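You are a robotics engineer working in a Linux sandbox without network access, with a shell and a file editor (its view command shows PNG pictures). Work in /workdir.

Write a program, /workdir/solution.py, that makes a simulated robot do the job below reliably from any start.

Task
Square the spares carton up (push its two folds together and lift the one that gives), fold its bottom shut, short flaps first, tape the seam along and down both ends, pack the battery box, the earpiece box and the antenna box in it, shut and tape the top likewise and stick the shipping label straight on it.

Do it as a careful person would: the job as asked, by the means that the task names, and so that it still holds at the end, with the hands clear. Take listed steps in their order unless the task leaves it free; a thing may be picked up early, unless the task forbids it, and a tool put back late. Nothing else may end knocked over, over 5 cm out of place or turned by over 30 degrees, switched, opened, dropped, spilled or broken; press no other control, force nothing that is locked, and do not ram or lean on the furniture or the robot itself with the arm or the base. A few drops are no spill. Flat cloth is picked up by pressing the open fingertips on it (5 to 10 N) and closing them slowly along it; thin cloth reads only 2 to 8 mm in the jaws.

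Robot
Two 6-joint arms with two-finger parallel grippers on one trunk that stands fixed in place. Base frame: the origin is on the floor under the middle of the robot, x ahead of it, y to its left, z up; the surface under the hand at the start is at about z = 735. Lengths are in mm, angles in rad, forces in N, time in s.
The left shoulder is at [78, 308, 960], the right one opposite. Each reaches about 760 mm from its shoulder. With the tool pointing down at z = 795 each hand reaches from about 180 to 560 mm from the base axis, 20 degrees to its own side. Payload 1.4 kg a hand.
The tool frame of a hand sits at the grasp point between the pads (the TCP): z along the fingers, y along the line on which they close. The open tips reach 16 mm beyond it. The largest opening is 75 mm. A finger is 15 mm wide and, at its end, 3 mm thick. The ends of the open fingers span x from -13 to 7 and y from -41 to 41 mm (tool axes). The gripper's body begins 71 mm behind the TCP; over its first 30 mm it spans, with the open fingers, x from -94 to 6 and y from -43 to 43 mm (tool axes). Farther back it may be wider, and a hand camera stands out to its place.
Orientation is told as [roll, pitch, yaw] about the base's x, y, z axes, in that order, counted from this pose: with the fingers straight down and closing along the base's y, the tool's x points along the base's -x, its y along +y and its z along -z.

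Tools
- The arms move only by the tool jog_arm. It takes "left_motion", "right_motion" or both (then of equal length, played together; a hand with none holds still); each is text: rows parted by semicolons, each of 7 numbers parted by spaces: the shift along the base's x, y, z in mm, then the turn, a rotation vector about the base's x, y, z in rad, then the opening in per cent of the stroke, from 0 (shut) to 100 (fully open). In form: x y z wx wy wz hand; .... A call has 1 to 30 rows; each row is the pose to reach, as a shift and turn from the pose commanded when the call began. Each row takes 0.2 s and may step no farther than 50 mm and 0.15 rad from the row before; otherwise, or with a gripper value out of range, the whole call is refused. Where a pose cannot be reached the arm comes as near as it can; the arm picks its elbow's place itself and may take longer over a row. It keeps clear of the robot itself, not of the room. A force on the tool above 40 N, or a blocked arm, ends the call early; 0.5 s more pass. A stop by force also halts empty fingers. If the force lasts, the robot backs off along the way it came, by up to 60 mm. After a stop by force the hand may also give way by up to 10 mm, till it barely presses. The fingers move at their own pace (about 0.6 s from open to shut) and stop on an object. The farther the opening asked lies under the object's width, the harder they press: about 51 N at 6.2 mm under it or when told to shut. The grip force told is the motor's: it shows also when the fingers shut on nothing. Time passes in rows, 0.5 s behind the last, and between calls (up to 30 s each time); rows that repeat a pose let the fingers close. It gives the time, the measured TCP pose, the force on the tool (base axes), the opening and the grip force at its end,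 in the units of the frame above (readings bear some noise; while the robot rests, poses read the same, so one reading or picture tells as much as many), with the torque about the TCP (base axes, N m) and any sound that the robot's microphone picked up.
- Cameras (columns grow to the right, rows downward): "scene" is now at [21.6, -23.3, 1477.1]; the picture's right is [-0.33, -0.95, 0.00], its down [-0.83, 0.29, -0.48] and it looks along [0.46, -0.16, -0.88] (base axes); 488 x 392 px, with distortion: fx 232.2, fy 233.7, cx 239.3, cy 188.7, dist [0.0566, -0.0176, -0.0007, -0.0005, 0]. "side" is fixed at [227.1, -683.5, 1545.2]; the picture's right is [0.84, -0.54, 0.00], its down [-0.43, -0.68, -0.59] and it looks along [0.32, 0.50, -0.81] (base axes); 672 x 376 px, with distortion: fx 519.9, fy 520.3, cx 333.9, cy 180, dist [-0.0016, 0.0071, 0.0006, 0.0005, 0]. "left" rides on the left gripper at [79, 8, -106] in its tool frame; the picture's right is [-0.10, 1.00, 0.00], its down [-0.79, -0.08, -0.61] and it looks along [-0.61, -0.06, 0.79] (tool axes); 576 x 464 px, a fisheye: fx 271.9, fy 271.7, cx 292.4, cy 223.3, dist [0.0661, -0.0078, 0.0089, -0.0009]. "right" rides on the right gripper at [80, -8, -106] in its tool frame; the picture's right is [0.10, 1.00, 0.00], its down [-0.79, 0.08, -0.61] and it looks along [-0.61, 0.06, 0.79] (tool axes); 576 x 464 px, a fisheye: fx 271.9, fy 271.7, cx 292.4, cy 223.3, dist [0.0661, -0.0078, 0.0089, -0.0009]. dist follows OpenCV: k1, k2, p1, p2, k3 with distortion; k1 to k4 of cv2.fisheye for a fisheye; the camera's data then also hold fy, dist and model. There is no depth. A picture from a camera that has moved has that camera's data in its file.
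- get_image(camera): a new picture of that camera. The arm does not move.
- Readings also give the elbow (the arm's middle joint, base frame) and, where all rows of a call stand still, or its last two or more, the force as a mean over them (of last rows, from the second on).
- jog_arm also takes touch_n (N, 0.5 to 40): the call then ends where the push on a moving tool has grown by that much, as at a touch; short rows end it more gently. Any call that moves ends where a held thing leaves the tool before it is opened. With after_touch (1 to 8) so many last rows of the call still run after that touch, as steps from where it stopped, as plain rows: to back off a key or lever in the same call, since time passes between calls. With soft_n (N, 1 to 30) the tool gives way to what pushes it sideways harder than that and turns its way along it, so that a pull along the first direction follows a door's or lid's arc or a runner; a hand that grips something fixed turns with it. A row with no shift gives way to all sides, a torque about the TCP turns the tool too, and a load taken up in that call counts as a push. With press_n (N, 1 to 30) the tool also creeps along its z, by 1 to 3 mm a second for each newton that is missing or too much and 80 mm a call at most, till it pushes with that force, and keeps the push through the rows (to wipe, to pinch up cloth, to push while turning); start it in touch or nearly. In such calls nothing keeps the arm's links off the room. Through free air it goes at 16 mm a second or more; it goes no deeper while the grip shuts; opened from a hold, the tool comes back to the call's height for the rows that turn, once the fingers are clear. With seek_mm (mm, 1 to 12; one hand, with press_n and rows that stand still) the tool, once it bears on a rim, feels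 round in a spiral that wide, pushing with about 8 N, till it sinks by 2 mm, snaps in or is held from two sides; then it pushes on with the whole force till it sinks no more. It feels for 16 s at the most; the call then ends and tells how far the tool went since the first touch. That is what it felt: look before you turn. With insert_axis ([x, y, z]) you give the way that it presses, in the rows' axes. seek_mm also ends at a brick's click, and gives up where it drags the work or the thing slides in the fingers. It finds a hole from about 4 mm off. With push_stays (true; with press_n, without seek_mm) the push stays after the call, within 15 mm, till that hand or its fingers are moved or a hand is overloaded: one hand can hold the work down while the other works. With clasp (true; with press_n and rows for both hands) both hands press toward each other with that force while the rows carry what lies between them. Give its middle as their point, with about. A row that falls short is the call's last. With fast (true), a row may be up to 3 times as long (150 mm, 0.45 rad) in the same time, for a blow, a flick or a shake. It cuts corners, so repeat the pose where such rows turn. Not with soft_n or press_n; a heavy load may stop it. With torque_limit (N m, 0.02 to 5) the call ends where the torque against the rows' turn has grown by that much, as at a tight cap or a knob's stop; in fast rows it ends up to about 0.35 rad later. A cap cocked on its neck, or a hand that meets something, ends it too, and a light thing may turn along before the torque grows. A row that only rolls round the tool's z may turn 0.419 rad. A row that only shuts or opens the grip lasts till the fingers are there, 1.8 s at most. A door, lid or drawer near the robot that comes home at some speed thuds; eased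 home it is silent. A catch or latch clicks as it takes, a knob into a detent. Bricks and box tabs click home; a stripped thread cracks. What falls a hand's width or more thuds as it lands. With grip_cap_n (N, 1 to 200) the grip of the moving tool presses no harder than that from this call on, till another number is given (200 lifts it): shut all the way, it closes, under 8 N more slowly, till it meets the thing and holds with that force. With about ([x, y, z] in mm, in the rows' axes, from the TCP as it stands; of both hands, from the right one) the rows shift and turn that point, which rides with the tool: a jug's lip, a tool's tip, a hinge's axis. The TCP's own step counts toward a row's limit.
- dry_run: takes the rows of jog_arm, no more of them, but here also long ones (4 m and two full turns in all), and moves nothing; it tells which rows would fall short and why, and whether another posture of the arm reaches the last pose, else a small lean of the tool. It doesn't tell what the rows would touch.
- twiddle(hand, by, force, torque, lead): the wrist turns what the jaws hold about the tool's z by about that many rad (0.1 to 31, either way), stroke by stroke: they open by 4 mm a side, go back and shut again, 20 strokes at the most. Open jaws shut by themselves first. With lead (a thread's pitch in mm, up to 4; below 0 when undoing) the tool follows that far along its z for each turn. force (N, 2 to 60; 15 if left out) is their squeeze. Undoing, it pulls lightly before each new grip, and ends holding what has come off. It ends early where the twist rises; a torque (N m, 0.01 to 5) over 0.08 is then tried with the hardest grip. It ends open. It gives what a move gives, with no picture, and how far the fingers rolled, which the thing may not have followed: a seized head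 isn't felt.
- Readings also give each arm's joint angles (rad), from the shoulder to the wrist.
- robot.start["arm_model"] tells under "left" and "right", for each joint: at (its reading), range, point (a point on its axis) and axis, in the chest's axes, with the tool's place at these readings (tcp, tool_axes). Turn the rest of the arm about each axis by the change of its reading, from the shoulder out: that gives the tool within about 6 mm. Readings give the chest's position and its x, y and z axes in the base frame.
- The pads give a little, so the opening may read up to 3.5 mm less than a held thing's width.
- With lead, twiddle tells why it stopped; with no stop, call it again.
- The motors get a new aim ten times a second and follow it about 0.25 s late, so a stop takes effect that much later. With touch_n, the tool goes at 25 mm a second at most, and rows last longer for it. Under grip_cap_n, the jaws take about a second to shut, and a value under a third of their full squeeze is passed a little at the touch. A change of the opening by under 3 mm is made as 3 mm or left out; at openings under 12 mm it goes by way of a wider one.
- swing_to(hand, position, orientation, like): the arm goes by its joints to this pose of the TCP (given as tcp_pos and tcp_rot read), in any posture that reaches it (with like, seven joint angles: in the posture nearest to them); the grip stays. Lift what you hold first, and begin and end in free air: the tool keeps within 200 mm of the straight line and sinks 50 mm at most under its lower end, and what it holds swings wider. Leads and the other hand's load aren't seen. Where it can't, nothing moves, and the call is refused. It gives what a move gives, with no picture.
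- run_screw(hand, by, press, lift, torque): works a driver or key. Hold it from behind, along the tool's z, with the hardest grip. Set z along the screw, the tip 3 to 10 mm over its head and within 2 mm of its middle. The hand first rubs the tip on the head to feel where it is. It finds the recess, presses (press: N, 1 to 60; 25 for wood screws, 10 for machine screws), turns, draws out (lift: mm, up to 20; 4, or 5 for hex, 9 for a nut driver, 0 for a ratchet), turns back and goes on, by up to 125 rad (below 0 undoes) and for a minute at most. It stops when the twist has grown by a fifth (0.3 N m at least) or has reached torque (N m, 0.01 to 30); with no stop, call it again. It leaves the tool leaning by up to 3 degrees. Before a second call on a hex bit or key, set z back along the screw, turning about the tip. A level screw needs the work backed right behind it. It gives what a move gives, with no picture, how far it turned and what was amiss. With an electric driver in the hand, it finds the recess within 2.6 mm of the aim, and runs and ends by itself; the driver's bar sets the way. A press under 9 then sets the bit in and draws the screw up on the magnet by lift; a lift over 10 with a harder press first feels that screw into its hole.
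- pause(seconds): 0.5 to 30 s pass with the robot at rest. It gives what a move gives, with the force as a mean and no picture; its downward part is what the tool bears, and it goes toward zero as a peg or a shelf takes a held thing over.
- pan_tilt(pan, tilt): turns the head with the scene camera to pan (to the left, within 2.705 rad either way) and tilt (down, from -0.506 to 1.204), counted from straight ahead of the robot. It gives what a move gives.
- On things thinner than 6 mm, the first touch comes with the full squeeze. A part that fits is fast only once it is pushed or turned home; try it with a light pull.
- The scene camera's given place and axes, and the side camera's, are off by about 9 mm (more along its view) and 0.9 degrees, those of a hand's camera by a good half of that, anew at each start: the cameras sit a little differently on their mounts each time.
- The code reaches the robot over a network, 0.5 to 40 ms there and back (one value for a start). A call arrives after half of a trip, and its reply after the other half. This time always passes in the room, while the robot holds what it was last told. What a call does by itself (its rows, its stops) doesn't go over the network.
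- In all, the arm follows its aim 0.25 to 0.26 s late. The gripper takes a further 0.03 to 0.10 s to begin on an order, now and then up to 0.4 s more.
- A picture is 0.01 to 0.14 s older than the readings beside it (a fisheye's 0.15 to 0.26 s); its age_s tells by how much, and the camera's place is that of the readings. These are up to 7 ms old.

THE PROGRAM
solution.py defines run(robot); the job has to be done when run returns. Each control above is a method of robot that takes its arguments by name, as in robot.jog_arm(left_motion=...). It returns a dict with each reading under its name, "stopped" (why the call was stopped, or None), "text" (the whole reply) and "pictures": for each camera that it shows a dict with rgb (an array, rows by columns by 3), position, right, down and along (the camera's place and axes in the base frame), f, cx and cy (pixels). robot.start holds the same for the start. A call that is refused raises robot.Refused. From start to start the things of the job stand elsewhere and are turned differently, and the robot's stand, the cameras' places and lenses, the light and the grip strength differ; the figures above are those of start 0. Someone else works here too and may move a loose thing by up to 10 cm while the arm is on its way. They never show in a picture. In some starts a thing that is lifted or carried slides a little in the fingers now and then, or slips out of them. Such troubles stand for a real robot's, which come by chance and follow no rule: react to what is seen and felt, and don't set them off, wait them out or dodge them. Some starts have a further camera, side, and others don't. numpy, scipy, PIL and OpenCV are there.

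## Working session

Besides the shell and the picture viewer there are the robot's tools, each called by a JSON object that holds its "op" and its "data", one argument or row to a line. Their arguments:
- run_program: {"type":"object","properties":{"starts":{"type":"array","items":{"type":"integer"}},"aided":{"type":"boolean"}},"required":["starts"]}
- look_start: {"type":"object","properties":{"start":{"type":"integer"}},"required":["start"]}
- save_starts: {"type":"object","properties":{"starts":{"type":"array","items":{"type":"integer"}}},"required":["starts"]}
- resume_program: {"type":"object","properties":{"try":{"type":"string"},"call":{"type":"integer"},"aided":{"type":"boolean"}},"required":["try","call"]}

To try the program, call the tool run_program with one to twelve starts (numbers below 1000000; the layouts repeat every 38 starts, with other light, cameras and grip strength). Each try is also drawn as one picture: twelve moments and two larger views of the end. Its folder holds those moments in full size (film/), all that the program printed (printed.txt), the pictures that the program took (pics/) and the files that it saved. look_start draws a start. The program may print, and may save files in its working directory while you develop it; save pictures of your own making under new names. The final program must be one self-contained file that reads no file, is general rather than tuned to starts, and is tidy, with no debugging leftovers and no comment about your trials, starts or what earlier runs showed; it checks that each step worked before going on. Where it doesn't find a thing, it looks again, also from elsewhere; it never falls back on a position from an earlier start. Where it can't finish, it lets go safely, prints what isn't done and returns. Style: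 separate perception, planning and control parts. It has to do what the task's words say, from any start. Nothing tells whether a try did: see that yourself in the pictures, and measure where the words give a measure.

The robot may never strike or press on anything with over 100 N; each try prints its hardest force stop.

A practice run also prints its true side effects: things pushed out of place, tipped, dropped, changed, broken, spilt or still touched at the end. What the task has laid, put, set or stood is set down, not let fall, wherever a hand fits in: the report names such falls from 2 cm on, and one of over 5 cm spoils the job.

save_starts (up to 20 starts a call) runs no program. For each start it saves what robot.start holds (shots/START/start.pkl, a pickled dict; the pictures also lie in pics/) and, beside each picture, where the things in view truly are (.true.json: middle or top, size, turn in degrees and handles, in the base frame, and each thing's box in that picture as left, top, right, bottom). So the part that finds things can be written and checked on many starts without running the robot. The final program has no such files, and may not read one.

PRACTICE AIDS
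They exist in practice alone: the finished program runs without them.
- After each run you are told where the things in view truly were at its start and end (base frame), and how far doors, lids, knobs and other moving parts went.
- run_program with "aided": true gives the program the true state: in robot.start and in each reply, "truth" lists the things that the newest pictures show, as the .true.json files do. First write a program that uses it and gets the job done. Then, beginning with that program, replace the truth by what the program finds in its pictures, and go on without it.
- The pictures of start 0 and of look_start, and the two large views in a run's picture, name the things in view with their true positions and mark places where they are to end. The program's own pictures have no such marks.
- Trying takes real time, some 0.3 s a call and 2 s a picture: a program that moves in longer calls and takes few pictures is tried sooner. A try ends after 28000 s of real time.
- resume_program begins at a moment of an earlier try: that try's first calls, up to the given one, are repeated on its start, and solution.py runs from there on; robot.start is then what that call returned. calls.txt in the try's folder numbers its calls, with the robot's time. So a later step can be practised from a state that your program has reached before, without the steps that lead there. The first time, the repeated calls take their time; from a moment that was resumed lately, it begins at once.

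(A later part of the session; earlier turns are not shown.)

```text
truly, at the start (base frame, mm): spares carton middle [511.0, -139.0, 737.0], turned -90.0 degrees; battery box middle [592.0, 181.0, 749.0], turned 49.0 degrees; spares carton inside top [466.0, -138.0, 823.0], turned -90.0 degrees; earpiece box middle [577.0, 54.0, 751.0], turned -124.0 degrees; antenna box middle [447.0, 90.0, 748.0], turned 91.0 degrees; shipping label middle [727.0, 145.0, 810.0], turned -81.0 degrees; spares carton front bottom flap middle [417.0, -138.0, 737.0], turned to 0.0 degrees (shut 90.0, open 0.0); spares carton left bottom flap middle [421.0, -103.0, 744.0], turned to 0.0 degrees (shut 90.0, open 0.0); spares carton back bottom flap middle [416.0, -308.0, 747.0], turned to 0.0 degrees (shut 90.0, open 0.0); spares carton left wall middle [511.0, -103.0, 744.0], turned to 2.0 degrees (shut 90.0, open 0.0); spares carton back wall middle [510.0, -308.0, 747.0], turned to 178.0 degrees (shut 90.0, open 0.0); spares carton left top flap middle [601.0, -104.0, 744.0], turned to 0.0 degrees (shut 90.0, open 0.0); spares carton front top flap middle [605.0, -139.0, 737.0], turned to 0.0 degrees (shut 90.0, open 0.0); spares carton back top flap middle [604.0, -309.0, 747.0], turned to 0.0 degrees (shut 90.0, open 0.0)
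truly, at the end (base frame, mm): spares carton middle [542.0, -100.0, 787.0], turned -41.0 degrees; battery box middle [456.0, -218.0, 755.0], turned 139.0 degrees; spares carton inside top [485.0, -166.0, 743.0], turned -41.0 degrees; earpiece box middle [535.0, -134.0, 757.0], turned 145.0 degrees; antenna box middle [499.0, -189.0, 754.0], turned -40.0 degrees; shipping label middle [519.0, -138.0, 840.0], turned -131.0 degrees; spares carton back wall middle [431.0, -234.0, 787.0], turned to 91.3 degrees (shut 90.0, open 0.0); spares carton back top flap middle [459.0, -201.0, 838.0], turned to 90.2 degrees (shut 90.0, open 0.0); spares carton right top flap middle [546.0, -219.0, 834.0], turned to 90.0 degrees (shut 90.0, open 0.0); red tape gun middle [663.0, -535.0, 764.0], turned 2.0 degrees
truly, parts that move: spares carton front bottom flap turns from 90 (shut) to 0 (open) degrees: 0 at the start, -0.4 to 90.3 on the way, 90 at the end; spares carton left bottom flap turns from 90 (shut) to 0 (open) degrees: 0 at the start, 0 to 146.1 on the way, 89.7 at the end; spares carton back bottom flap turns from 90 (shut) to 0 (open) degrees: 0 at the start, -8.9 to 90.3 on the way, 90 at the end; spares carton left wall turns from 90 (shut) to 0 (open) degrees: 2 at the start, 2 to 135 on the way, 88.7 at the end; spares carton back wall turns from 90 (shut) to 0 (open) degrees: 178 at the start, 45 to 178 on the way, 91.3 at the end; spares carton left top flap turns from 90 (shut) to 0 (open) degrees: 0 at the start, 0 to 149 on the way, 90.3 at the end; spares carton front top flap turns from 90 (shut) to 0 (open) degrees: 0 at the start, -3.7 to 90.3 on the way, 90.3 at the end; spares carton back top flap turns from 90 (shut) to 0 (open) degrees: 0 at the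 start, -2.7 to 90.3 on the way, 90.2 at the end

start 2008: the program ran to its end; ended at 1067 s after 556 calls; force stops 0; side effects: none; picture: runs/117_start2008/film.png
truly, at the start (base frame, mm): spares carton middle [455.0, -82.0, 737.0], turned -75.0 degrees; battery box middle [412.0, 124.0, 749.0], turned -50.0 degrees; spares carton inside top [411.0, -93.0, 823.0], turned -75.0 degrees; earpiece box middle [558.0, 122.0, 751.0], turned 125.0 degrees; antenna box middle [470.0, 231.0, 748.0], turned 18.0 degrees; shipping label middle [674.0, 204.0, 810.0], turned -104.0 degrees; spares carton left bottom flap middle [359.0, -71.0, 744.0], turned to 0.0 degrees (shut 90.0, open 0.0); spares carton front bottom flap middle [364.0, -106.0, 737.0], turned to 0.0 degrees (shut 90.0, open 0.0); spares carton left wall middle [446.0, -48.0, 744.0], turned to 2.0 degrees (shut 90.0, open 0.0); spares carton back bottom flap middle [406.0, -270.0, 747.0], turned to 0.0 degrees (shut 90.0, open 0.0); spares carton back wall middle [497.0, -246.0, 747.0], turned to 178.0 degrees (shut 90.0, open 0.0); spares carton left top flap middle [533.0, -25.0, 744.0], turned to 0.0 degrees (shut 90.0, open 0.0); spares carton front top flap middle [545.0, -58.0, 737.0], turned to 0.0 degrees (shut 90.0, open 0.0); spares carton back top flap middle [588.0, -223.0, 747.0], turned to 0.0 degrees (shut 90.0, open 0.0); label feeder middle [699.0, 197.0, 772.0], turned -104.0 degrees
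truly, at the end (base frame, mm): spares carton middle [544.0, -92.0, 787.0], turned -43.0 degrees; battery box middle [450.0, -204.0, 755.0], turned -43.0 degrees; spares carton inside top [485.0, -156.0, 743.0], turned -43.0 degrees; earpiece box middle [539.0, -124.0, 757.0], turned 137.0 degrees; antenna box middle [487.0, -157.0, 755.0], turned -41.0 degrees; shipping label middle [521.0, -122.0, 840.0], turned -133.0 degrees; red tape gun middle [596.0, -475.0, 764.0], turned 11.0 degrees; spares carton back wall middle [423.0, -217.0, 787.0], turned to 88.7 degrees (shut 90.0, open 0.0); spares carton back top flap middle [452.0, -185.0, 838.0], turned to 90.2 degrees (shut 90.0, open 0.0); spares carton right top flap middle [542.0, -207.0, 834.0], turned to 90.0 degrees (shut 90.0, open 0.0)
truly, parts that move: spares carton left bottom flap turns from 90 (shut) to 0 (open) degrees: 0 at the start, -1.1 to 145.4 on the way, 89.7 at the end; spares carton front bottom flap turns from 90 (shut) to 0 (open) degrees: 0 at the start, -0.1 to 90.3 on the way, 90 at the end; spares carton left wall turns from 90 (shut) to 0 (open) degrees: 2 at the start, 2 to 135 on the way, 91.3 at the end; spares carton back bottom flap turns from 90 (shut) to 0 (open) degrees: 0 at the start, -11.1 to 90.3 on the way, 90 at the end; spares carton back wall turns from 90 (shut) to 0 (open) degrees: 178 at the start, 45 to 178 on the way, 88.7 at the end; spares carton left top flap turns from 90 (shut) to 0 (open) degrees: 0 at the start, 0 to 147.6 on the way, 90 at the end; spares carton front top flap turns from 90 (shut) to 0 (open) degrees: 0 at the start, -2.5 to 90.3 on the way, 90.3 at the end; spares carton back top flap turns from 90 (shut) to 0 (open) degrees: 0 at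 the start, -2.2 to 90.3 on the way, 90.2 at the end
Trouble: the earpiece box is not between the fingers.

start 2009: the program ran to its end; ended at 1212 s after 655 calls; force stops 0; side effects: none; picture: runs/117_start2009/film.png
truly, at the start (base frame, mm): spares carton middle [500.0, -245.0, 737.0], turned -90.0 degrees; battery box middle [371.0, 110.0, 749.0], turned 52.0 degrees; spares carton inside top [455.0, -245.0, 823.0], turned -90.0 degrees; earpiece box middle [551.0, -76.0, 751.0], turned 65.0 degrees; antenna box middle [493.0, 76.0, 748.0], turned 120.0 degrees; shipping label middle [650.0, 0.0, 810.0], turned -90.0 degrees; spares carton left bottom flap middle [410.0, -210.0, 744.0], turned to 0.0 degrees (shut 90.0, open 0.0); spares carton front bottom flap middle [406.0, -245.0, 737.0], turned to 0.0 degrees (shut 90.0, open 0.0); spares carton left wall middle [500.0, -210.0, 744.0], turned to 2.0 degrees (shut 90.0, open 0.0); spares carton back bottom flap middle [406.0, -415.0, 747.0], turned to 0.0 degrees (shut 90.0, open 0.0); spares carton right bottom flap middle [410.0, -450.0, 740.0], turned to -0.0 degrees (shut 90.0, open 0.0); spares carton back wall middle [500.0, -415.0, 747.0], turned to 178.0 degrees (shut 90.0, open 0.0); spares carton left top flap middle [590.0, -210.0, 744.0], turned to 0.0 degrees (shut 90.0, open 0.0); spares carton front top flap middle [594.0, -245.0, 737.0], turned to 0.0 degrees (shut 90.0, open 0.0); spares carton right wall middle [500.0, -450.0, 740.0], turned to 2.0 degrees (shut 90.0, open 0.0); spares carton back top flap middle [594.0, -415.0, 747.0], turned to 0.0 degrees (shut 90.0, open 0.0)
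truly, at the end (base frame, mm): spares carton middle [540.0, -126.0, 787.0], turned -43.0 degrees; battery box middle [449.0, -240.0, 755.0], turned 137.0 degrees; spares carton inside top [481.0, -189.0, 743.0], turned -43.0 degrees; earpiece box middle [529.0, -158.0, 757.0], turned 144.0 degrees; antenna box middle [471.0, -190.0, 755.0], turned 141.0 degrees; shipping label middle [521.0, -157.0, 840.0], turned -133.0 degrees; red tape gun middle [510.0, -666.0, 764.0], turned 11.0 degrees; spares carton back wall middle [422.0, -253.0, 787.0], turned to 90.5 degrees (shut 90.0, open 0.0); spares carton back top flap middle [452.0, -222.0, 838.0], turned to 90.2 degrees (shut 90.0, open 0.0); spares carton right top flap middle [538.0, -244.0, 834.0], turned to 90.0 degrees (shut 90.0, open 0.0); spares carton right wall middle [570.0, -273.0, 787.0], turned to 89.5 degrees (shut 90.0, open 0.0); spares carton back bottom flap middle [452.0, -222.0, 737.0], turned to 90.0 degrees (shut 90.0, open 0.0)
truly, parts that move: spares carton left bottom flap turns from 90 (shut) to 0 (open) degrees: 0 at the start, -1.2 to 144.9 on the way, 89.7 at the end; spares carton front bottom flap turns from 90 (shut) to 0 (open) degrees: 0 at the start, -0.2 to 90.3 on the way, 90 at the end; spares carton left wall turns from 90 (shut) to 0 (open) degrees: 2 at the start, 2 to 131.5 on the way, 89.5 at the end; spares carton back bottom flap turns from 90 (shut) to 0 (open) degrees: 0 at the start, -10.6 to 90.3 on the way, 90 at the end; spares carton right bottom flap turns from 90 (shut) to 0 (open) degrees: -0 at the start, -0 to 146.9 on the way, 89.7 at the end; spares carton back wall turns from 90 (shut) to 0 (open) degrees: 178 at the start, 48.5 to 178 on the way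, 90.5 at the end; spares carton left top flap turns from 90 (shut) to 0 (open) degrees: 0 at the start, 0 to 139.4 on the way, 90 at the end; spares carton front top flap turns from 90 (shut) to 0 (open) degrees: 0 at the start, -2.1 to 90.3 on the way, 90.3 at the end

start 2010: the program ran to its end; ended at 1044 s after 531 calls; force stops 0; side effects: none; picture: runs/117_start2010/film.png
truly, at the start (base frame, mm): spares carton middle [447.0, -221.0, 737.0], turned -91.0 degrees; battery box middle [378.0, 4.0, 749.0], turned 106.0 degrees; spares carton inside top [402.0, -220.0, 823.0], turned -91.0 degrees; earpiece box middle [489.0, 42.0, 751.0], turned 53.0 degrees; antenna box middle [380.0, 157.0, 748.0], turned 142.0 degrees; shipping label middle [611.0, 47.0, 810.0], turned -66.0 degrees; spares carton left bottom flap middle [358.0, -183.0, 744.0], turned to 0.0 degrees (shut 90.0, open 0.0); spares carton front bottom flap middle [353.0, -218.0, 737.0], turned to 0.0 degrees (shut 90.0, open 0.0); spares carton left wall middle [448.0, -186.0, 744.0], turned to 2.0 degrees (shut 90.0, open 0.0); spares carton back bottom flap middle [349.0, -388.0, 747.0], turned to 0.0 degrees (shut 90.0, open 0.0); spares carton right bottom flap middle [352.0, -423.0, 740.0], turned to -0.0 degrees (shut 90.0, open 0.0); spares carton back wall middle [443.0, -391.0, 747.0], turned to 178.0 degrees (shut 90.0, open 0.0); spares carton left top flap middle [538.0, -188.0, 744.0], turned to 0.0 degrees (shut 90.0, open 0.0); spares carton right wall middle [442.0, -426.0, 740.0], turned to 2.0 degrees (shut 90.0, open 0.0); spares carton front top flap middle [541.0, -223.0, 737.0], turned to 0.0 degrees (shut 90.0, open 0.0); spares carton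 back top flap middle [536.0, -393.0, 747.0], turned to 0.0 degrees (shut 90.0, open 0.0)
truly, at the end (base frame, mm): spares carton middle [538.0, -131.0, 787.0], turned -43.0 degrees; battery box middle [451.0, -248.0, 755.0], turned 136.0 degrees; spares carton inside top [480.0, -195.0, 743.0], turned -43.0 degrees; earpiece box middle [532.0, -166.0, 757.0], turned 143.0 degrees; antenna box middle [477.0, -199.0, 755.0], turned 140.0 degrees; shipping label middle [519.0, -165.0, 840.0], turned -131.0 degrees; red tape gun middle [521.0, -599.0, 764.0], turned 16.0 degrees; spares carton back wall middle [425.0, -263.0, 787.0], turned to 92.3 degrees (shut 90.0, open 0.0); spares carton back top flap middle [455.0, -231.0, 838.0], turned to 90.2 degrees (shut 90.0, open 0.0); spares carton right top flap middle [539.0, -252.0, 834.0], turned to 90.0 degrees (shut 90.0, open 0.0); spares carton right wall middle [571.0, -280.0, 787.0], turned to 87.7 degrees (shut 90.0, open 0.0); spares carton back bottom flap middle [455.0, -231.0, 737.0], turned to 90.0 degrees (shut 90.0, open 0.0)
truly, parts that move: spares carton left bottom flap turns from 90 (shut) to 0 (open) degrees: 0 at the start, -0.8 to 147 on the way, 89.7 at the end; spares carton front bottom flap turns from 90 (shut) to 0 (open) degrees: 0 at the start, -0.5 to 90.3 on the way, 90 at the end; spares carton left wall turns from 90 (shut) to 0 (open) degrees: 2 at the start, 2 to 135 on the way, 87.7 at the end; spares carton back bottom flap turns from 90 (shut) to 0 (open) degrees: 0 at the start, -10 to 90.3 on the way, 90 at the end; spares carton right bottom flap turns from 90 (shut) to 0 (open) degrees: -0 at the start, -0 to 144.7 on the way, 89.7 at the end; spares carton back wall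 turns from 90 (shut) to 0 (open) degrees: 178 at the start, 45 to 178 on the way, 92.3 at the end; spares carton left top flap turns from 90 (shut) to 0 (open) degrees: 0 at the start, 0 to 145.3 on the way, 90 at the end; spares carton right wall turns from 90 (shut) to 0 (open) degrees: 2 at the start, 2 to 135 on the way, 87.7 at the end

start 2011: the program ran to its end; ended at 1054 s after 533 calls; force stops 0; side effects: none; picture: runs/117_start2011/film.png
truly, at the start (base frame, mm): spares carton middle [360.0, -89.0, 737.0], turned -82.0 degrees; battery box middle [339.0, 114.0, 749.0], turned 107.0 degrees; spares carton inside top [316.0, -95.0, 823.0], turned -82.0 degrees; earpiece box middle [393.0, 228.0, 751.0], turned 94.0 degrees; antenna box middle [500.0, 185.0, 748.0], turned 65.0 degrees; shipping label middle [641.0, 160.0, 810.0], turned -106.0 degrees; spares carton left bottom flap middle [266.0, -67.0, 744.0], turned to 0.0 degrees (shut 90.0, open 0.0); spares carton front bottom flap middle [267.0, -102.0, 737.0], turned to 0.0 degrees (shut 90.0, open 0.0); spares carton left wall middle [355.0, -54.0, 744.0], turned to 2.0 degrees (shut 90.0, open 0.0); spares carton back bottom flap middle [291.0, -270.0, 747.0], turned to 0.0 degrees (shut 90.0, open 0.0); spares carton left top flap middle [444.0, -42.0, 744.0], turned to 0.0 degrees (shut 90.0, open 0.0); spares carton front top flap middle [453.0, -76.0, 737.0], turned to 0.0 degrees (shut 90.0, open 0.0); spares carton back wall middle [384.0, -257.0, 747.0], turned to 178.0 degrees (shut 90.0, open 0.0); spares carton right bottom flap middle [300.0, -305.0, 740.0], turned to -0.0 degrees (shut 90.0, open 0.0); spares carton right wall middle [389.0,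 -292.0, 740.0], turned to 2.0 degrees (shut 90.0, open 0.0); spares carton back top flap middle [477.0, -244.0, 747.0], turned to 0.0 degrees (shut 90.0, open 0.0)
truly, at the end (base frame, mm): spares carton middle [543.0, -97.0, 787.0], turned -44.0 degrees; battery box middle [448.0, -204.0, 755.0], turned 133.0 degrees; spares carton inside top [483.0, -159.0, 743.0], turned -44.0 degrees; earpiece box middle [531.0, -123.0, 757.0], turned 136.0 degrees; antenna box middle [482.0, -160.0, 755.0], turned -43.0 degrees; shipping label middle [510.0, -123.0, 840.0], turned -134.0 degrees; red tape gun middle [438.0, -502.0, 764.0], turned 11.0 degrees; spares carton back wall middle [419.0, -219.0, 787.0], turned to 88.4 degrees (shut 90.0, open 0.0); spares carton back top flap middle [449.0, -187.0, 838.0], turned to 90.2 degrees (shut 90.0, open 0.0); spares carton right top flap middle [539.0, -211.0, 833.0], turned to 91.4 degrees (shut 90.0, open 0.0)
truly, parts that move: spares carton left bottom flap turns from 90 (shut) to 0 (open) degrees: 0 at the start, -1.5 to 148.6 on the way, 89.7 at the end; spares carton front bottom flap turns from 90 (shut) to 0 (open) degrees: 0 at the start, -0.3 to 90.3 on the way, 90 at the end; spares carton left wall turns from 90 (shut) to 0 (open) degrees: 2 at the start, 2 to 135 on the way, 91.6 at the end; spares carton back bottom flap turns from 90 (shut) to 0 (open) degrees: 0 at the start, -10.6 to 90.3 on the way, 90 at the end; spares carton left top flap turns from 90 (shut) to 0 (open) degrees: 0 at the start, 0 to 150.1 on the way, 91.3 at the end; spares carton front top flap turns from 90 (shut) to 0 (open) degrees: 0 at the start, -2.3 to 90.3 on the way, 90.3 at the end; spares carton back wall turns from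 90 (shut) to 0 (open) degrees: 178 at the start, 45 to 178 on the way, 88.4 at the end; spares carton right bottom flap turns from 90 (shut) to 0 (open) degrees: -0 at the start, -0 to 145.2 on the way, 89.7 at the end

start 2012: the program ran to its end; ended at 1079 s after 548 calls; force stops 0; side effects: none; picture: runs/117_start2012/film.png
truly, at the start (base frame, mm): spares carton middle [421.0, -185.0, 737.0], turned -78.0 degrees; battery box middle [314.0, 139.0, 749.0], turned -75.0 degrees; spares carton inside top [378.0, -194.0, 823.0], turned -78.0 degrees; earpiece box middle [420.0, 17.0, 751.0], turned -120.0 degrees; antenna box middle [461.0, 172.0, 748.0], turned 36.0 degrees; shipping label middle [598.0, 159.0, 810.0], turned -95.0 degrees; spares carton left bottom flap middle [326.0, -170.0, 744.0], turned to 0.0 degrees (shut 90.0, open 0.0); spares carton front bottom flap middle [330.0, -205.0, 737.0], turned to 0.0 degrees (shut 90.0, open 0.0); spares carton left wall middle [414.0, -151.0, 744.0], turned to 2.0 degrees (shut 90.0, open 0.0); spares carton back bottom flap middle [365.0, -371.0, 747.0], turned to 0.0 degrees (shut 90.0, open 0.0); spares carton left top flap middle [502.0, -132.0, 744.0], turned to 0.0 degrees (shut 90.0, open 0.0); spares carton front top flap middle [513.0, -165.0, 737.0], turned to 0.0 degrees (shut 90.0, open 0.0); spares carton back wall middle [457.0, -351.0, 747.0], turned to 178.0 degrees (shut 90.0, open 0.0); spares carton right bottom flap middle [376.0, -404.0, 740.0], turned to -0.0 degrees (shut 90.0, open 0.0); spares carton right wall middle [464.0, -386.0, 740.0], turned to 2.0 degrees (shut 90.0, open 0.0); spares carton back top flap middle [549.0, -332.0, 747.0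], turned to 0.0 degrees (shut 90.0, open 0.0)
truly, at the end (base frame, mm): spares carton middle [523.0, -151.0, 787.0], turned -47.0 degrees; battery box middle [422.0, -252.0, 755.0], turned -50.0 degrees; spares carton inside top [459.0, -210.0, 743.0], turned -47.0 degrees; earpiece box middle [510.0, -178.0, 757.0], turned -45.0 degrees; antenna box middle [461.0, -209.0, 755.0], turned -45.0 degrees; shipping label middle [495.0, -178.0, 840.0], turned -137.0 degrees; red tape gun middle [486.0, -537.0, 764.0], turned 0.0 degrees; spares carton back wall middle [392.0, -265.0, 787.0], turned to 88.1 degrees (shut 90.0, open 0.0); spares carton back top flap middle [424.0, -236.0, 838.0], turned to 90.2 degrees (shut 90.0, open 0.0); spares carton right top flap middle [513.0, -264.0, 834.0], turned to 90.3 degrees (shut 90.0, open 0.0); spares carton right wall middle [541.0, -297.0, 787.0], turned to 91.9 degrees (shut 90.0, open 0.0); spares carton back bottom flap middle [424.0, -236.0, 737.0], turned to 90.0 degrees (shut 90.0, open 0.0); spares carton right bottom flap middle [513.0, -264.0, 740.0], turned to 89.7 degrees (shut 90.0, open 0.0); spares carton left top flap middle [402.0, -152.0, 834.0], turned to 90.0 degrees (shut 90.0, open 0.0); spares carton front top flap middle [491.0, -180.0, 838.0], turned to 90.3 degrees (shut 90.0, open 0.0); label feeder middle [624.0, 157.0, 772.0], turned -95.0 degrees
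truly, parts that move: spares carton left bottom flap turns from 90 (shut) to 0 (open) degrees: 0 at the start, 0 to 148.3 on the way, 89.7 at the end; spares carton front bottom flap turns from 90 (shut) to 0 (open) degrees: 0 at the start, -0.3 to 90.3 on the way, 90 at the end; spares carton left wall turns from 90 (shut) to 0 (open) degrees: 2 at the start, 2 to 135 on the way, 91.9 at the end; spares carton back bottom flap turns from 90 (shut) to 0 (open) degrees: 0 at the start, -10.5 to 90.3 on the way, 90 at the end; spares carton left top flap turns from 90 (shut) to 0 (open) degrees: 0 at the start, 0 to 147.5 on the way, 90 at the end; spares carton front top flap turns from 90 (shut) to 0 (open) degrees: 0 at the start, -2.6 to 90.3 on the way, 90.3 at the end; spares carton back wall turns from 90 (shut) to 0 (open) degrees: 178 at the start, 45 to 178 on the way, 88.1 at the end; spares carton right bottom flap turns from 90 (shut) to 0 (open) degrees: -0 at the start, -0 to 149.7 on the way, 89.7 at the end
```

View /workdir/runs/117_start2006/film.png

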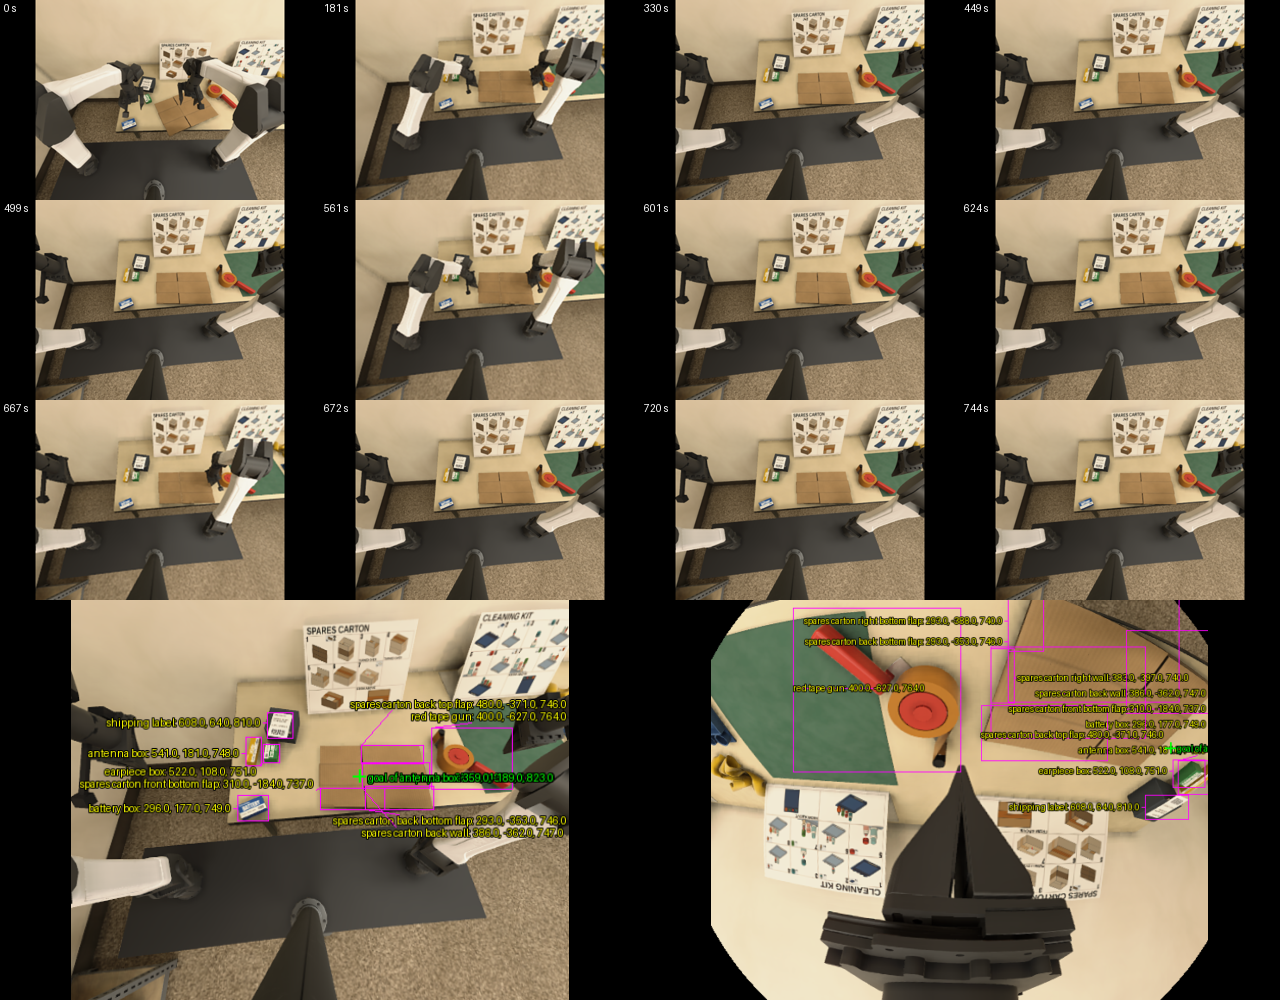

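```bash
cd /workdir && cp solution.py keep/solution_117.py && ls runs/117_start2006 runs/117_start2006/pics | head -30; grep -n "def \|^class " src/job.py; ls runs | grep -E "start(30|68|106|144|182)$"
```

```text
runs/117_start2006:
calls.txt
film
film.png
pics
printed.txt
solution.py

runs/117_start2006/pics:
000_left.json
000_left.png
000_right.json
000_right.png
000_scene.json
000_scene.png
000_side.json
000_side.png
007_scene.json
007_scene.png
009_scene.json
009_scene.png
011_scene.json
011_scene.png
012_scene.json
012_scene.png
013_scene.json
013_scene.png
014_scene.json
014_scene.png
015_scene.json
11:def succeeds(action):
20:class Job:
23:    def __init__(self, robot):
32:    def plan(self):
47:    def repeat(self, step, turns):
58:    def let_go(self):
64:    def free(self, hand):
72:    def stand_clear(self):
77:    def carton(self):
81:    def table(self):
86:    def survey(self):
102:    def see_feeder(self):
106:    def see_gun(self):
110:    def see_flat(self):
114:    def see_box(self, name):
116:        def finder(picture):
126:    def see_boxes(self):
129:    def see_carton(self, *guesses, turn=20):
133:    def see_lying(self):
138:    def see_standing(self):
145:    def drag(self, ways, name, force):
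147:        def aims(stations, down, onward=0.0):
167:    def drag_carton(self, spot):
171:    def park_box(self, keep_out):
179:    def slide_box(self, box, goal):
191:    def grip_box(self, box, way):
200:    def check_box(self, box, slack=4):
204:    def pinch(self, way):
211:    def check_pinch(self):
215:    def unpinch(self):
220:    def tow(self, spot):
229:    def take_gun(self, way):
242:    def check_gun(self):
246:    def put_gun(self, spot):
253:    def put_gun_back(self):
262:    def move_gun(self, spot, leeway=18):
277:    def square_up(self):
299:    def raise_wall(self, tube):
319:    def push_folds(self, tube, angle, force, lag, lean):
324:    def check_folds(self, tube, angle):
328:    def overfold(self, tube):
341:    def stand_up(self):
366:    def fold_shut(self):
385:    def lies_flat(self, side):
390:    def splay(self, side):
401:    def fold_short_flap(self, side, way):
418:    def overfold_flap(self, side, way):
432:    def fold_long_flaps(self):
438:    def fold_long_flap(self, side):
461:    def hold_short_flap(self, folding):
470:    def tape(self):
491:    def is_taped(self):
501:    def hold_seam(self):
515:    def turn_over(self):
530:    def roll(self, blocks):
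532:        def aims(stations, force):
536:        def apart(i, out, back):
557:    def pack(self):
573:    def take_box(self, box, way):
589:    def put_box_back(self):
602:    def put_box(self, box, carton):
604:        def aims(*stations):
607:        def along():
633:    def spread(self):
641:    def look_inside(self, carton):
648:    def label(self):
663:    def peel_label(self, way, onward):
676:    def lay_label(self, laying):
687:    def dab(self, point):
694:    def press_label(self, label):
704:class Taping:
712:    def __init__(self, job, aside):
717:    def place(self, along, up, lean, push=0.0, down=0.0):
721:    def aim(self, along, up, lean, push=0.0, down=0.0):
727:    def roller(self):
730:    def move(self, *stations, step=8):
739:    def miss(self, station):
742:    def check(self, station):
746:    def sight(self):
758:    def see_seam(self):
761:    def settle(self, *stations):
771:    def climb(self):
781:    def land(self):
794:    def cross(self, *places):
800:    def descend(self):
817:    def run(self):
836:def run(robot):
103_start30
113_start144
```

```bash
cd /workdir && sed -n 1,365p src/job.py
```

```text
from eyes import *

# ======================================================================================================================
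# The steps of the job
# ======================================================================================================================

FINGERTIPS = Load(TIP * EZ)
BOX_SQUEEZE = 22.0


def succeeds(action):
    try:
        action()
    except Failed as trouble:
        print(f'Trouble: {trouble}.')
        return False
    return True


class Job:
    """Each step looks first, and returns True if it finds its work done; else it does the next part of that work."""

    def __init__(self, robot):
        self.arms = Arms(robot)
        self.eyes = Eyes(robot, self.arms)
        self.things = self.arms.things
        self.layout = self.grip = self.grasp = self.gun_spot = self.carried = None
        self.unfolded, self.overfolded, self.packed, self.unchecked = set(), [], set(), None
        self.tries, self.effort, self.jammed = 0, 1.0, False
        self.misreading = -6.0                          # of the roller's height, as the gun gives in the fingers

    def plan(self):
        """What is to be done, the step that does it, and how many turns it may take."""
        return [('look the table over', self.survey, 4),
                ('move the tape gun aside', lambda: self.move_gun(self.layout.aside), 8),
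                ('square the carton up', self.square_up, 18),
                ('stand the carton on end', self.stand_up, 10),
                ('fold the bottom shut', self.fold_shut, 24),
                ('tape the bottom', self.tape, 14),
                ('turn the carton over', self.turn_over, 10),
                ('pack the boxes', self.pack, 20),
                ('fold the top shut', self.fold_shut, 24),
                ('tape the top', self.tape, 14),
                ('stick the label on', self.label, 9),
                ('put the tape gun back', lambda: self.move_gun(self.layout.back), 8)]

    def repeat(self, step, turns):
        self.tries = 0
        for _ in range(turns):
            try:
                if step():
                    return True
            except Failed as trouble:
                print(f'Trouble: {trouble}.')
                self.let_go()
        return False

    def let_go(self):
        """Frees both hands. What fails is tried once more after the rest."""
        parts = [self.arms.relax, partial(self.free, 'left'), partial(self.free, 'right')]
        for part in [part for part in parts if not succeeds(part)]:
            succeeds(part)

    def free(self, hand):
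        """A hand opens only once it has set down what it carries."""
        {'left': self.put_box_back, 'right': self.put_gun_back}[hand]()
        if not self.arms.at_rest(hand):
            self.arms.release(hand)
            self.arms.draw_back(hand)
            self.arms.rest([hand])

    def stand_clear(self):
        self.arms.rest()
        return True

    @property
    def carton(self):
        return self.things['carton']

    @property
    def table(self):
        return self.things['table']

    # Looking ----------------------------------------------------------------------------------------------------------

    def survey(self):
        if 'scene' not in self.eyes.mounts:
            self.eyes.calibrate_head()
        table = self.eyes.find('table', find_table)
        leaflet = self.eyes.search(lambda picture: find_leaflet(picture, table))
        if leaflet:
            self.things['leaflet'] = leaflet
        self.see_feeder()
        for hand in HANDS:
            if hand not in self.eyes.mounts:
                self.eyes.calibrate_arm(hand, self.see_flat)
        fixed = self.arms.obstacles('table', 'gun', 'carton', *BOX_SIZES)
        self.layout = Layout(table, fixed, self.see_gun(), self.see_flat())
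        self.see_boxes()
        return True

    def see_feeder(self):
        guess = Feeder(self.table.x + 350, self.table.y - 170, 0)
        return self.eyes.find('feeder', lambda picture: find_feeder(picture, guess, 200, self.table))

    def see_gun(self):
        guess = Gun(self.table.x + 210, self.table.y - 820, 0)
        return self.eyes.find('gun', lambda picture: find_gun(picture, guess, 200, range(-48, 97, 8), self.table))

    def see_flat(self):
        guess = Tube(self.table.x + 190, self.table.y - 430, -90)
        return self.eyes.find('carton', lambda picture: find_flat(picture, guess, 200, range(-180, 0, 6), self.table))

    def see_box(self, name):
        """A box as the head sees it; failing that, as behind the carton, the left hand looks down on it."""
        def finder(picture):
            box = find_box(picture, Box(self.table.x + 190, self.table.y - 190, 0, name), 300, self.table)
            return box if box and not is_hidden(picture, box, self.carton) else None

        box, last = self.eyes.search(finder), self.things.get(name)
        if last and not box:
            outward = unit(EZ + 0.3 * unit(np.r_[last.xy - self.carton.xy, 0]))
            box = find_box(self.eyes.look_at('left', last.origin, outward, 330), last, 150, self.table)
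        return self.eyes.note(name, box)

    def see_boxes(self):
        return [self.see_box(name) for name in BOX_SIZES if name not in self.packed]

    def see_carton(self, *guesses, turn=20):
        """The carton in the likeliest of these states, each given with its doubts."""
        return self.eyes.find('carton', lambda picture: find_likeliest(picture, guesses, turn, self.table))

    def see_lying(self):
        tube = self.carton
        angles = range(2, 107, 8) if tube.angle > 10 else [2]
        return self.see_carton(*[(replace(tube, angle=angle), {}) for angle in angles])

    def see_standing(self):
        doubts = {side: range(-15, 106, 10) for side in self.unfolded}
        self.unfolded = set()
        return self.see_carton((self.carton, doubts))

    # Moving things on the table ---------------------------------------------------------------------------------------

    def drag(self, ways, name, force):
        """The hands that have room bear on a thing with their fingertips and take it along."""
        def aims(stations, down, onward=0.0):
            return {hand: [way.aim(i, 0, onward * unit(way.tip(i) - way.tip(i - 1) + 1e-6) - down * EZ)
                           for i in stations] for hand, way in ways.items()}

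        ways = {hand: way for hand, way in ways.items() if way.score > 0} or ways
        for hand, way in ways.items():
            self.arms.loads[hand] = FINGERTIPS
            self.arms.travel(hand, workable(way, f'drag the {name}').aim(0, 0))
        self.eyes.confirm(name, hand if len(ways) == 1 else None)
        last = len(way.p) - 1
        self.arms.go(step=8, **aims([1], 0))
        self.arms.go(rise=2.5, **aims([1, 1], force))
        level = min(self.arms.point(hand)[2], way.tip(1)[2])
        for i in range(2, last):
            self.arms.go(step=10, turn=0.05, **aims([i], force, 0.45 * force + 0.2))
            if self.arms.point(hand)[2] < level - 15:
                raise Failed(f'the fingertips slipped off the {name}')
        self.arms.go(step=15, **aims([last - 1, last], 0))
        self.arms.loads.update(dict.fromkeys(ways, Load()))

    def drag_carton(self, spot):
        self.drag(shut_dragging_ways(self.carton, spot, self.arms.obstacles('carton')), 'carton', 5)
        self.things['carton'] = self.carton.put(spot)

    def park_box(self, keep_out):
        """Slides one box out of the way or into reach; False if none needs it."""
        boxes = self.see_boxes()
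        moves = parking_moves(boxes, keep_out, self.arms.obstacles('table', *BOX_SIZES), self.layout)
        if moves:
            self.slide_box(*moves[0])
        return bool(moves)

    def slide_box(self, box, goal):
        """By its sides or, where the fingers have no room there, by its top."""
        obstacles = self.arms.around('left', box.name)
        way = sliding_way(box, goal, obstacles)
        if way.score > 0.1:
            self.grip_box(box, way)
            self.arms.go(step=12, left=[way.aim(i) for i in CARRYING])
            self.arms.go(step=15, cap=200, left=[Aim(grip=(box.size[1] + 14) / STROKE)] * 3 + [way.aim(-1)])
        else:
            self.drag({'left': box_dragging_way(box, goal, obstacles)}, box.name, 4)
        self.things[box.name] = goal

    def grip_box(self, box, way):
        opening = opening_for(box, self.arms.obstacles(box.name))
        self.arms.travel('left', workable(way, f'take the {box.name}').aim(0, opening))
        seen = find_box(self.eyes.confirm(box.name, 'left'), box, 25, self.table) or box
        aside = np.clip(box.local(seen.origin)[1], -20, 20) * (abs(wrapped(seen.yaw - box.yaw, 180)) < 8)
        self.arms.go(step=12, left=[Aim(p + aside * box.b) for p in way.p[:2]])
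        self.arms.jaws('left', *[0] * 10, cap=BOX_SQUEEZE)
        self.check_box(box, 10)

    def check_box(self, box, slack=4):
        if np.abs(self.arms.width('left') + 1 - box.size[1:]).min() > slack:
            raise Failed(f'the {box.name} is not between the fingers')

    def pinch(self, way):
        """The left hand comes down over an upright flap and shuts on it."""
        self.arms.travel('left', way.aim(0, 60))
        self.arms.go(step=15, left=way.aim(1))
        self.arms.jaws('left', 30, 10, 0, 0, 0, cap=200)
        self.check_pinch()

    def check_pinch(self):
        if not 1 < self.arms.width('left') < 7:
            raise Failed('the flap is not between the fingers')

    def unpinch(self):
        self.arms.go(left=[Aim(push=ZERO)] + [Aim(grip=grip) for grip in (15, 30, 45, 60)])
        aim = self.arms.aims['left']
        self.arms.go(step=15, left=Aim(aim.p - 45 * aim.R[:, 2] + 15 * EZ))

    def tow(self, spot):
        way = workable(towing_way(self.carton, spot, self.arms.around('left', 'carton')), 'tow the carton')
        self.pinch(way)
        self.things['carton'] = self.carton.put(spot)
        self.arms.go(step=10, turn=0.04, left=[way.aim(i, push=0.8 * EZ) for i in CARRYING])
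        self.unpinch()

    # The tape gun -----------------------------------------------------------------------------------------------------

    def take_gun(self, way):
        gun = self.things['gun']
        self.arms.travel('right', workable(way, 'take the tape gun').aim(0, 60))
        self.eyes.confirm('gun', 'right')
        self.arms.go(step=15, right=way.aim(1))
        self.arms.go(cap=200, right=[Aim(grip=grip) for grip in (40, 30, 0, 0, 0)])
        self.check_gun()
        self.grip, self.grasp, self.gun_spot = gun.local(way.p[1]), gun.R.T @ way.R[1], self.things.pop('gun')
        self.arms.loads['right'] = Load((Gun.ROLLER - self.grip) @ self.grasp, (Gun.BALANCE - self.grip) @ self.grasp,
                                        Gun.WEIGHT, gun_balls(self.grasp, self.grip))
        self.arms.go(step=10, right=Aim(way.p[1] + 25 * EZ))
        self.check_gun()

    def check_gun(self):
        if not 17 < self.arms.width('right') < 27:
            raise Failed("the tape gun's handle is not between the fingers")

    def put_gun(self, spot):
        p, R = spot.world(self.grip), spot.R @ self.grasp
        self.arms.go(turn=0.08, right=Aim(p + 25 * EZ, R))
        self.arms.go(step=8, right=Aim(p))
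        self.arms.loads['right'], self.things['gun'], self.grasp = Load(), spot, None
        self.arms.go(right=[Aim(), Aim(), Aim(grip=30), Aim(grip=45), Aim(grip=60), Aim(), Aim(p + 55 * EZ)])

    def put_gun_back(self):
        if self.grasp is not None and self.arms.width('right') < 10:
            self.grasp = None
        if self.grasp is not None:
            spot = self.gun_spot
            self.arms.go(right=[Aim(push=ZERO), Aim(self.arms.aims['right'].p + 20 * EZ)])
            self.arms.travel('right', Aim(spot.world(self.grip) + 55 * EZ, spot.R @ self.grasp))
            self.put_gun(spot)

    def move_gun(self, spot, leeway=18):
        """A handle out of reach is nudged first; where no one grasp suits both ends, the gun is set down half way."""
        gun, obstacles = self.see_gun(), self.arms.around('right', 'gun')
        if gun.near(spot, leeway, leeway / 2):
            return True
        way = gun_moving_way(gun, spot, obstacles)
        if way.score < 0.1 and gun.yaw > -10 and gun_moving_way(gun, gun, obstacles).score < 0.1:
            return self.drag({'right': gun_nudging_way(gun, obstacles)}, 'gun', 0)
        if way.score < 0.03:
            spot = gun.toward(spot, 0.5)
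        self.take_gun(gun_moving_way(gun, spot, obstacles))
        self.put_gun(spot)

    # Squaring the carton up -------------------------------------------------------------------------------------------

    def square_up(self):
        tube = self.see_lying()
        if tube.angle > 87:
            return True
        if tube.angle < 10:
            if self.park_box(self.layout.keep_out(tube)):
                return False
            if not self.layout.suits(tube):
                stop = self.layout.next_stop(tube)
                self.drag(flat_dragging_ways(tube, stop, self.arms.obstacles('carton')), 'carton', 5)
                self.things['carton'] = tube.put(stop)
                return False
        line, score = squaring_line(tube, self.arms.obstacles('carton'))
        if score < -0.15:
            raise Failed('the hands have no room to square the carton up')
        try:
            self.raise_wall(line)
        except Stopped:
            self.effort *= 0.85
            raise
        self.overfold(line)

    def raise_wall(self, tube):
        """Pushes the two folds together and lifts the one that gives."""
        arms, rows = self.arms, raising_rows(np.clip(tube.angle - 4, 2, 80), self.effort, self.tries)
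        angle, force, lag, lean = rows[0]
        arms.travel('left', backing_aim(tube, 25, 60))
        arms.travel('right', raising_aim(tube, angle, 25, lag - 60, lean))
        self.eyes.confirm('carton')
        self.things['carton'] = replace(self.carton, angle=92)
        for out, push, down in ((18, 0, 3), (2, 3, 3), (2, 0.3 * force, 6), (2, 0.6 * force, 7)):
            arms.go(step=8, rise=2, left=backing_aim(tube, out, 0, push=push * tube.a - down * EZ),
                    right=raising_aim(tube, angle, out, lag + 3, lean, -push * tube.a - 2 * EZ * (angle < 10)))
            self.check_folds(tube, angle)
        for i, row in enumerate(rows):
            self.push_folds(tube, *row)
            if norm(arms.point('right') - arms.point('left')) > norm(fold_span(row[0])) + 35:
                for row in rows[i::-1]:
                    self.push_folds(tube, *row)
                self.effort, self.tries = min(1.08 * self.effort, 1.17), self.tries + 1
                raise Failed('the fold does not give')

    def push_folds(self, tube, angle, force, lag, lean):
        self.arms.go(step=4 if angle < 12 else 10, rise=2.5, left=Aim(push=force * tube.a - (3 + force / 6) * EZ),
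                     right=raising_aim(tube, angle, 2 + 0.4 * lag, lag, lean, -force * tube.a))
        self.check_folds(tube, angle)

    def check_folds(self, tube, angle):
        if (self.arms.point('right') - self.arms.point('left')) @ tube.a < fold_span(angle)[0] - 45:
            raise Failed('a fingertip slipped off its fold')

    def overfold(self, tube):
        """Holds the wall far beyond square for a while, so that it springs back to square."""
        arms = self.arms
        arms.go(turn=0.07, left=backing_aim(tube, 3, 3, 1.5, 2 * tube.a - 3 * EZ))
        arms.go(step=10, right=[overfolding_aim(tube, *row) for row in ((100, 2), (110, 2), (118, 2), (119, 1, 5))])
        arms.pause(20)
        p = arms.aims['left'].p
        arms.go(step=15, left=[Aim(push=ZERO), Aim(p - 40 * tube.a + 30 * EZ), Aim(p - 120 * tube.a + 200 * EZ)])
        arms.go(step=10, right=overfolding_aim(tube, 137, 1, 4.5))
        arms.pause(25)
        arms.go(step=10, right=[overfolding_aim(tube, angle) for angle in range(130, 60, -10)])
        arms.go(right=Aim(arms.aims['right'].p + 30 * tube.a + 50 * EZ))

    def stand_up(self):
        """Pinches the upper bottom flap, and stands the carton on its top flaps."""
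        arms, spot = self.arms, self.layout.standing
        if isinstance(self.carton, Carton):
            fallen = self.layout.flat.toward(spot, 0.5), {'angle': (80, 90, 100)}
            return isinstance(self.see_carton((self.carton, {}), fallen, turn=30), Carton)
        if not self.square_up():
            return False
        tube, obstacles = self.carton, self.arms.around('left', 'carton')
        spot = choose(around(spot, (-20, 0, 20), range(-60, 31, 30), (-15, 0, 10)), lambda carton: (
            room([carton], arms.obstacles('carton', 'table')) / 20, tipping_way(tube, carton, obstacles).score + 0.3))
        way = tipping_way(tube, spot, obstacles)
        if way.score <= 0:
            return self.drag({'right': tube_nudging_way(tube, self.arms.around('right', 'carton'))}, 'carton', 0)
        arms.travel('left', way.aim(0, 70))
        arms.go(step=15, cap=200, left=[way.aim(1)] + [Aim(grip=25)] * 3)
        self.things['carton'] = spot
        arms.go(left=[Aim(*between((way.p[1], way.R[1]), (way.p[2], way.R[2]), share), grip)
                      for share, grip in ((0.25, 18), (0.5, 12), (0.75, 6), (1, 0), (1, 0), (1, 0))])
        self.check_pinch()
        arms.go(step=12, turn=0.05, left=[way.aim(i, push=row[4] * EZ) for i, row in enumerate(TIPPING[1:], 3)])
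        arms.go(step=15, left=[Aim(grip=grip, push=ZERO) for grip in (8, 16, 24, 32, 40)] + [way.aim(-1)])

    # Folding flaps ----------------------------------------------------------------------------------------------------
```

```bash
cd /workdir && sed -n 1,3p runs/117_start2006/calls.txt | cut -c1-300; sed -n 76,200p runs/117_start2006/calls.txt | cut -c1-170; grep -n "class Squaring" -A95 src/planning.py | head -150
```

```text
1 2.0 s jog_arm
2 2.7 s swing_to
3 5.0 s jog_arm
76 93.5 s jog_arm
77 93.5 s get_image
78 93.6 s get_image
79 93.8 s get_image
80 93.9 s get_image
81 94.1 s get_image
82 102.8 s jog_arm
83 102.8 s get_image
84 104.7 s jog_arm
85 110.8 s jog_arm
86 111.5 s jog_arm
87 112.9 s jog_arm
88 114.4 s jog_arm
89 116.7 s jog_arm
90 116.7 s get_image
91 116.9 s get_image
92 117.1 s get_image
93 117.3 s get_image
94 124.8 s jog_arm
95 124.8 s get_image
96 126.8 s jog_arm
97 130.1 s jog_arm
98 132.2 s jog_arm
99 134.3 s jog_arm
100 136.7 s jog_arm
101 136.7 s get_image
102 136.8 s get_image
103 137.1 s get_image
104 137.3 s get_image
105 145.5 s jog_arm
106 147.4 s jog_arm
107 147.4 s get_image
108 149.0 s jog_arm
109 150.2 s jog_arm
110 151.4 s jog_arm
111 152.5 s jog_arm
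112 153.7 s jog_arm
113 154.8 s jog_arm
114 156.4 s jog_arm
115 158.1 s jog_arm
116 161.4 s jog_arm
117 161.4 s get_image
118 161.6 s get_image
119 161.8 s get_image
120 162.1 s get_image
121 169.8 s jog_arm
122 171.4 s jog_arm
123 171.5 s get_image
124 173.6 s jog_arm
125 174.6 s jog_arm
126 175.9 s jog_arm
127 177.4 s jog_arm
128 179.2 s jog_arm
129 180.1 s jog_arm
130 181.2 s jog_arm
131 182.3 s jog_arm
132 183.8 s jog_arm
133 185.0 s jog_arm
134 186.3 s jog_arm
135 187.7 s jog_arm
136 188.4 s jog_arm
137 189.8 s jog_arm
138 191.1 s jog_arm
139 192.2 s jog_arm
140 194.2 s jog_arm
141 195.3 s jog_arm
142 196.4 s jog_arm
143 197.3 s jog_arm
144 199.5 s jog_arm
145 200.8 s jog_arm
146 202.3 s jog_arm
147 205.0 s jog_arm
148 206.4 s jog_arm
149 207.9 s jog_arm
150 209.2 s jog_arm
151 209.2 s get_image
152 210.1 s get_image
153 210.3 s get_image
154 210.4 s get_image
155 217.8 s jog_arm
156 219.3 s jog_arm
157 219.3 s get_image
158 221.5 s jog_arm
159 222.4 s jog_arm
160 223.7 s jog_arm
161 225.2 s jog_arm
162 226.8 s jog_arm
163 227.7 s jog_arm
164 228.8 s jog_arm
165 229.9 s jog_arm
166 231.5 s jog_arm
167 232.6 s jog_arm
168 233.9 s jog_arm
169 235.2 s jog_arm
170 236.0 s jog_arm
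171 237.3 s jog_arm
172 238.6 s jog_arm
173 239.8 s jog_arm
174 241.9 s jog_arm
175 243.0 s jog_arm
176 244.1 s jog_arm
177 245.1 s jog_arm
178 247.2 s jog_arm
179 248.5 s jog_arm
180 250.0 s jog_arm
181 252.6 s jog_arm
182 253.9 s jog_arm
183 255.4 s jog_arm
184 256.8 s jog_arm
185 256.8 s get_image
186 257.7 s get_image
187 257.8 s get_image
188 258.0 s get_image
189 266.2 s jog_arm
190 268.3 s jog_arm
191 268.3 s get_image
192 269.9 s jog_arm
193 271.0 s jog_arm
194 271.8 s jog_arm
195 272.5 s jog_arm
196 273.2 s jog_arm
197 273.9 s jog_arm
198 275.4 s jog_arm
199 277.6 s jog_arm
200 280.9 s jog_arm
```

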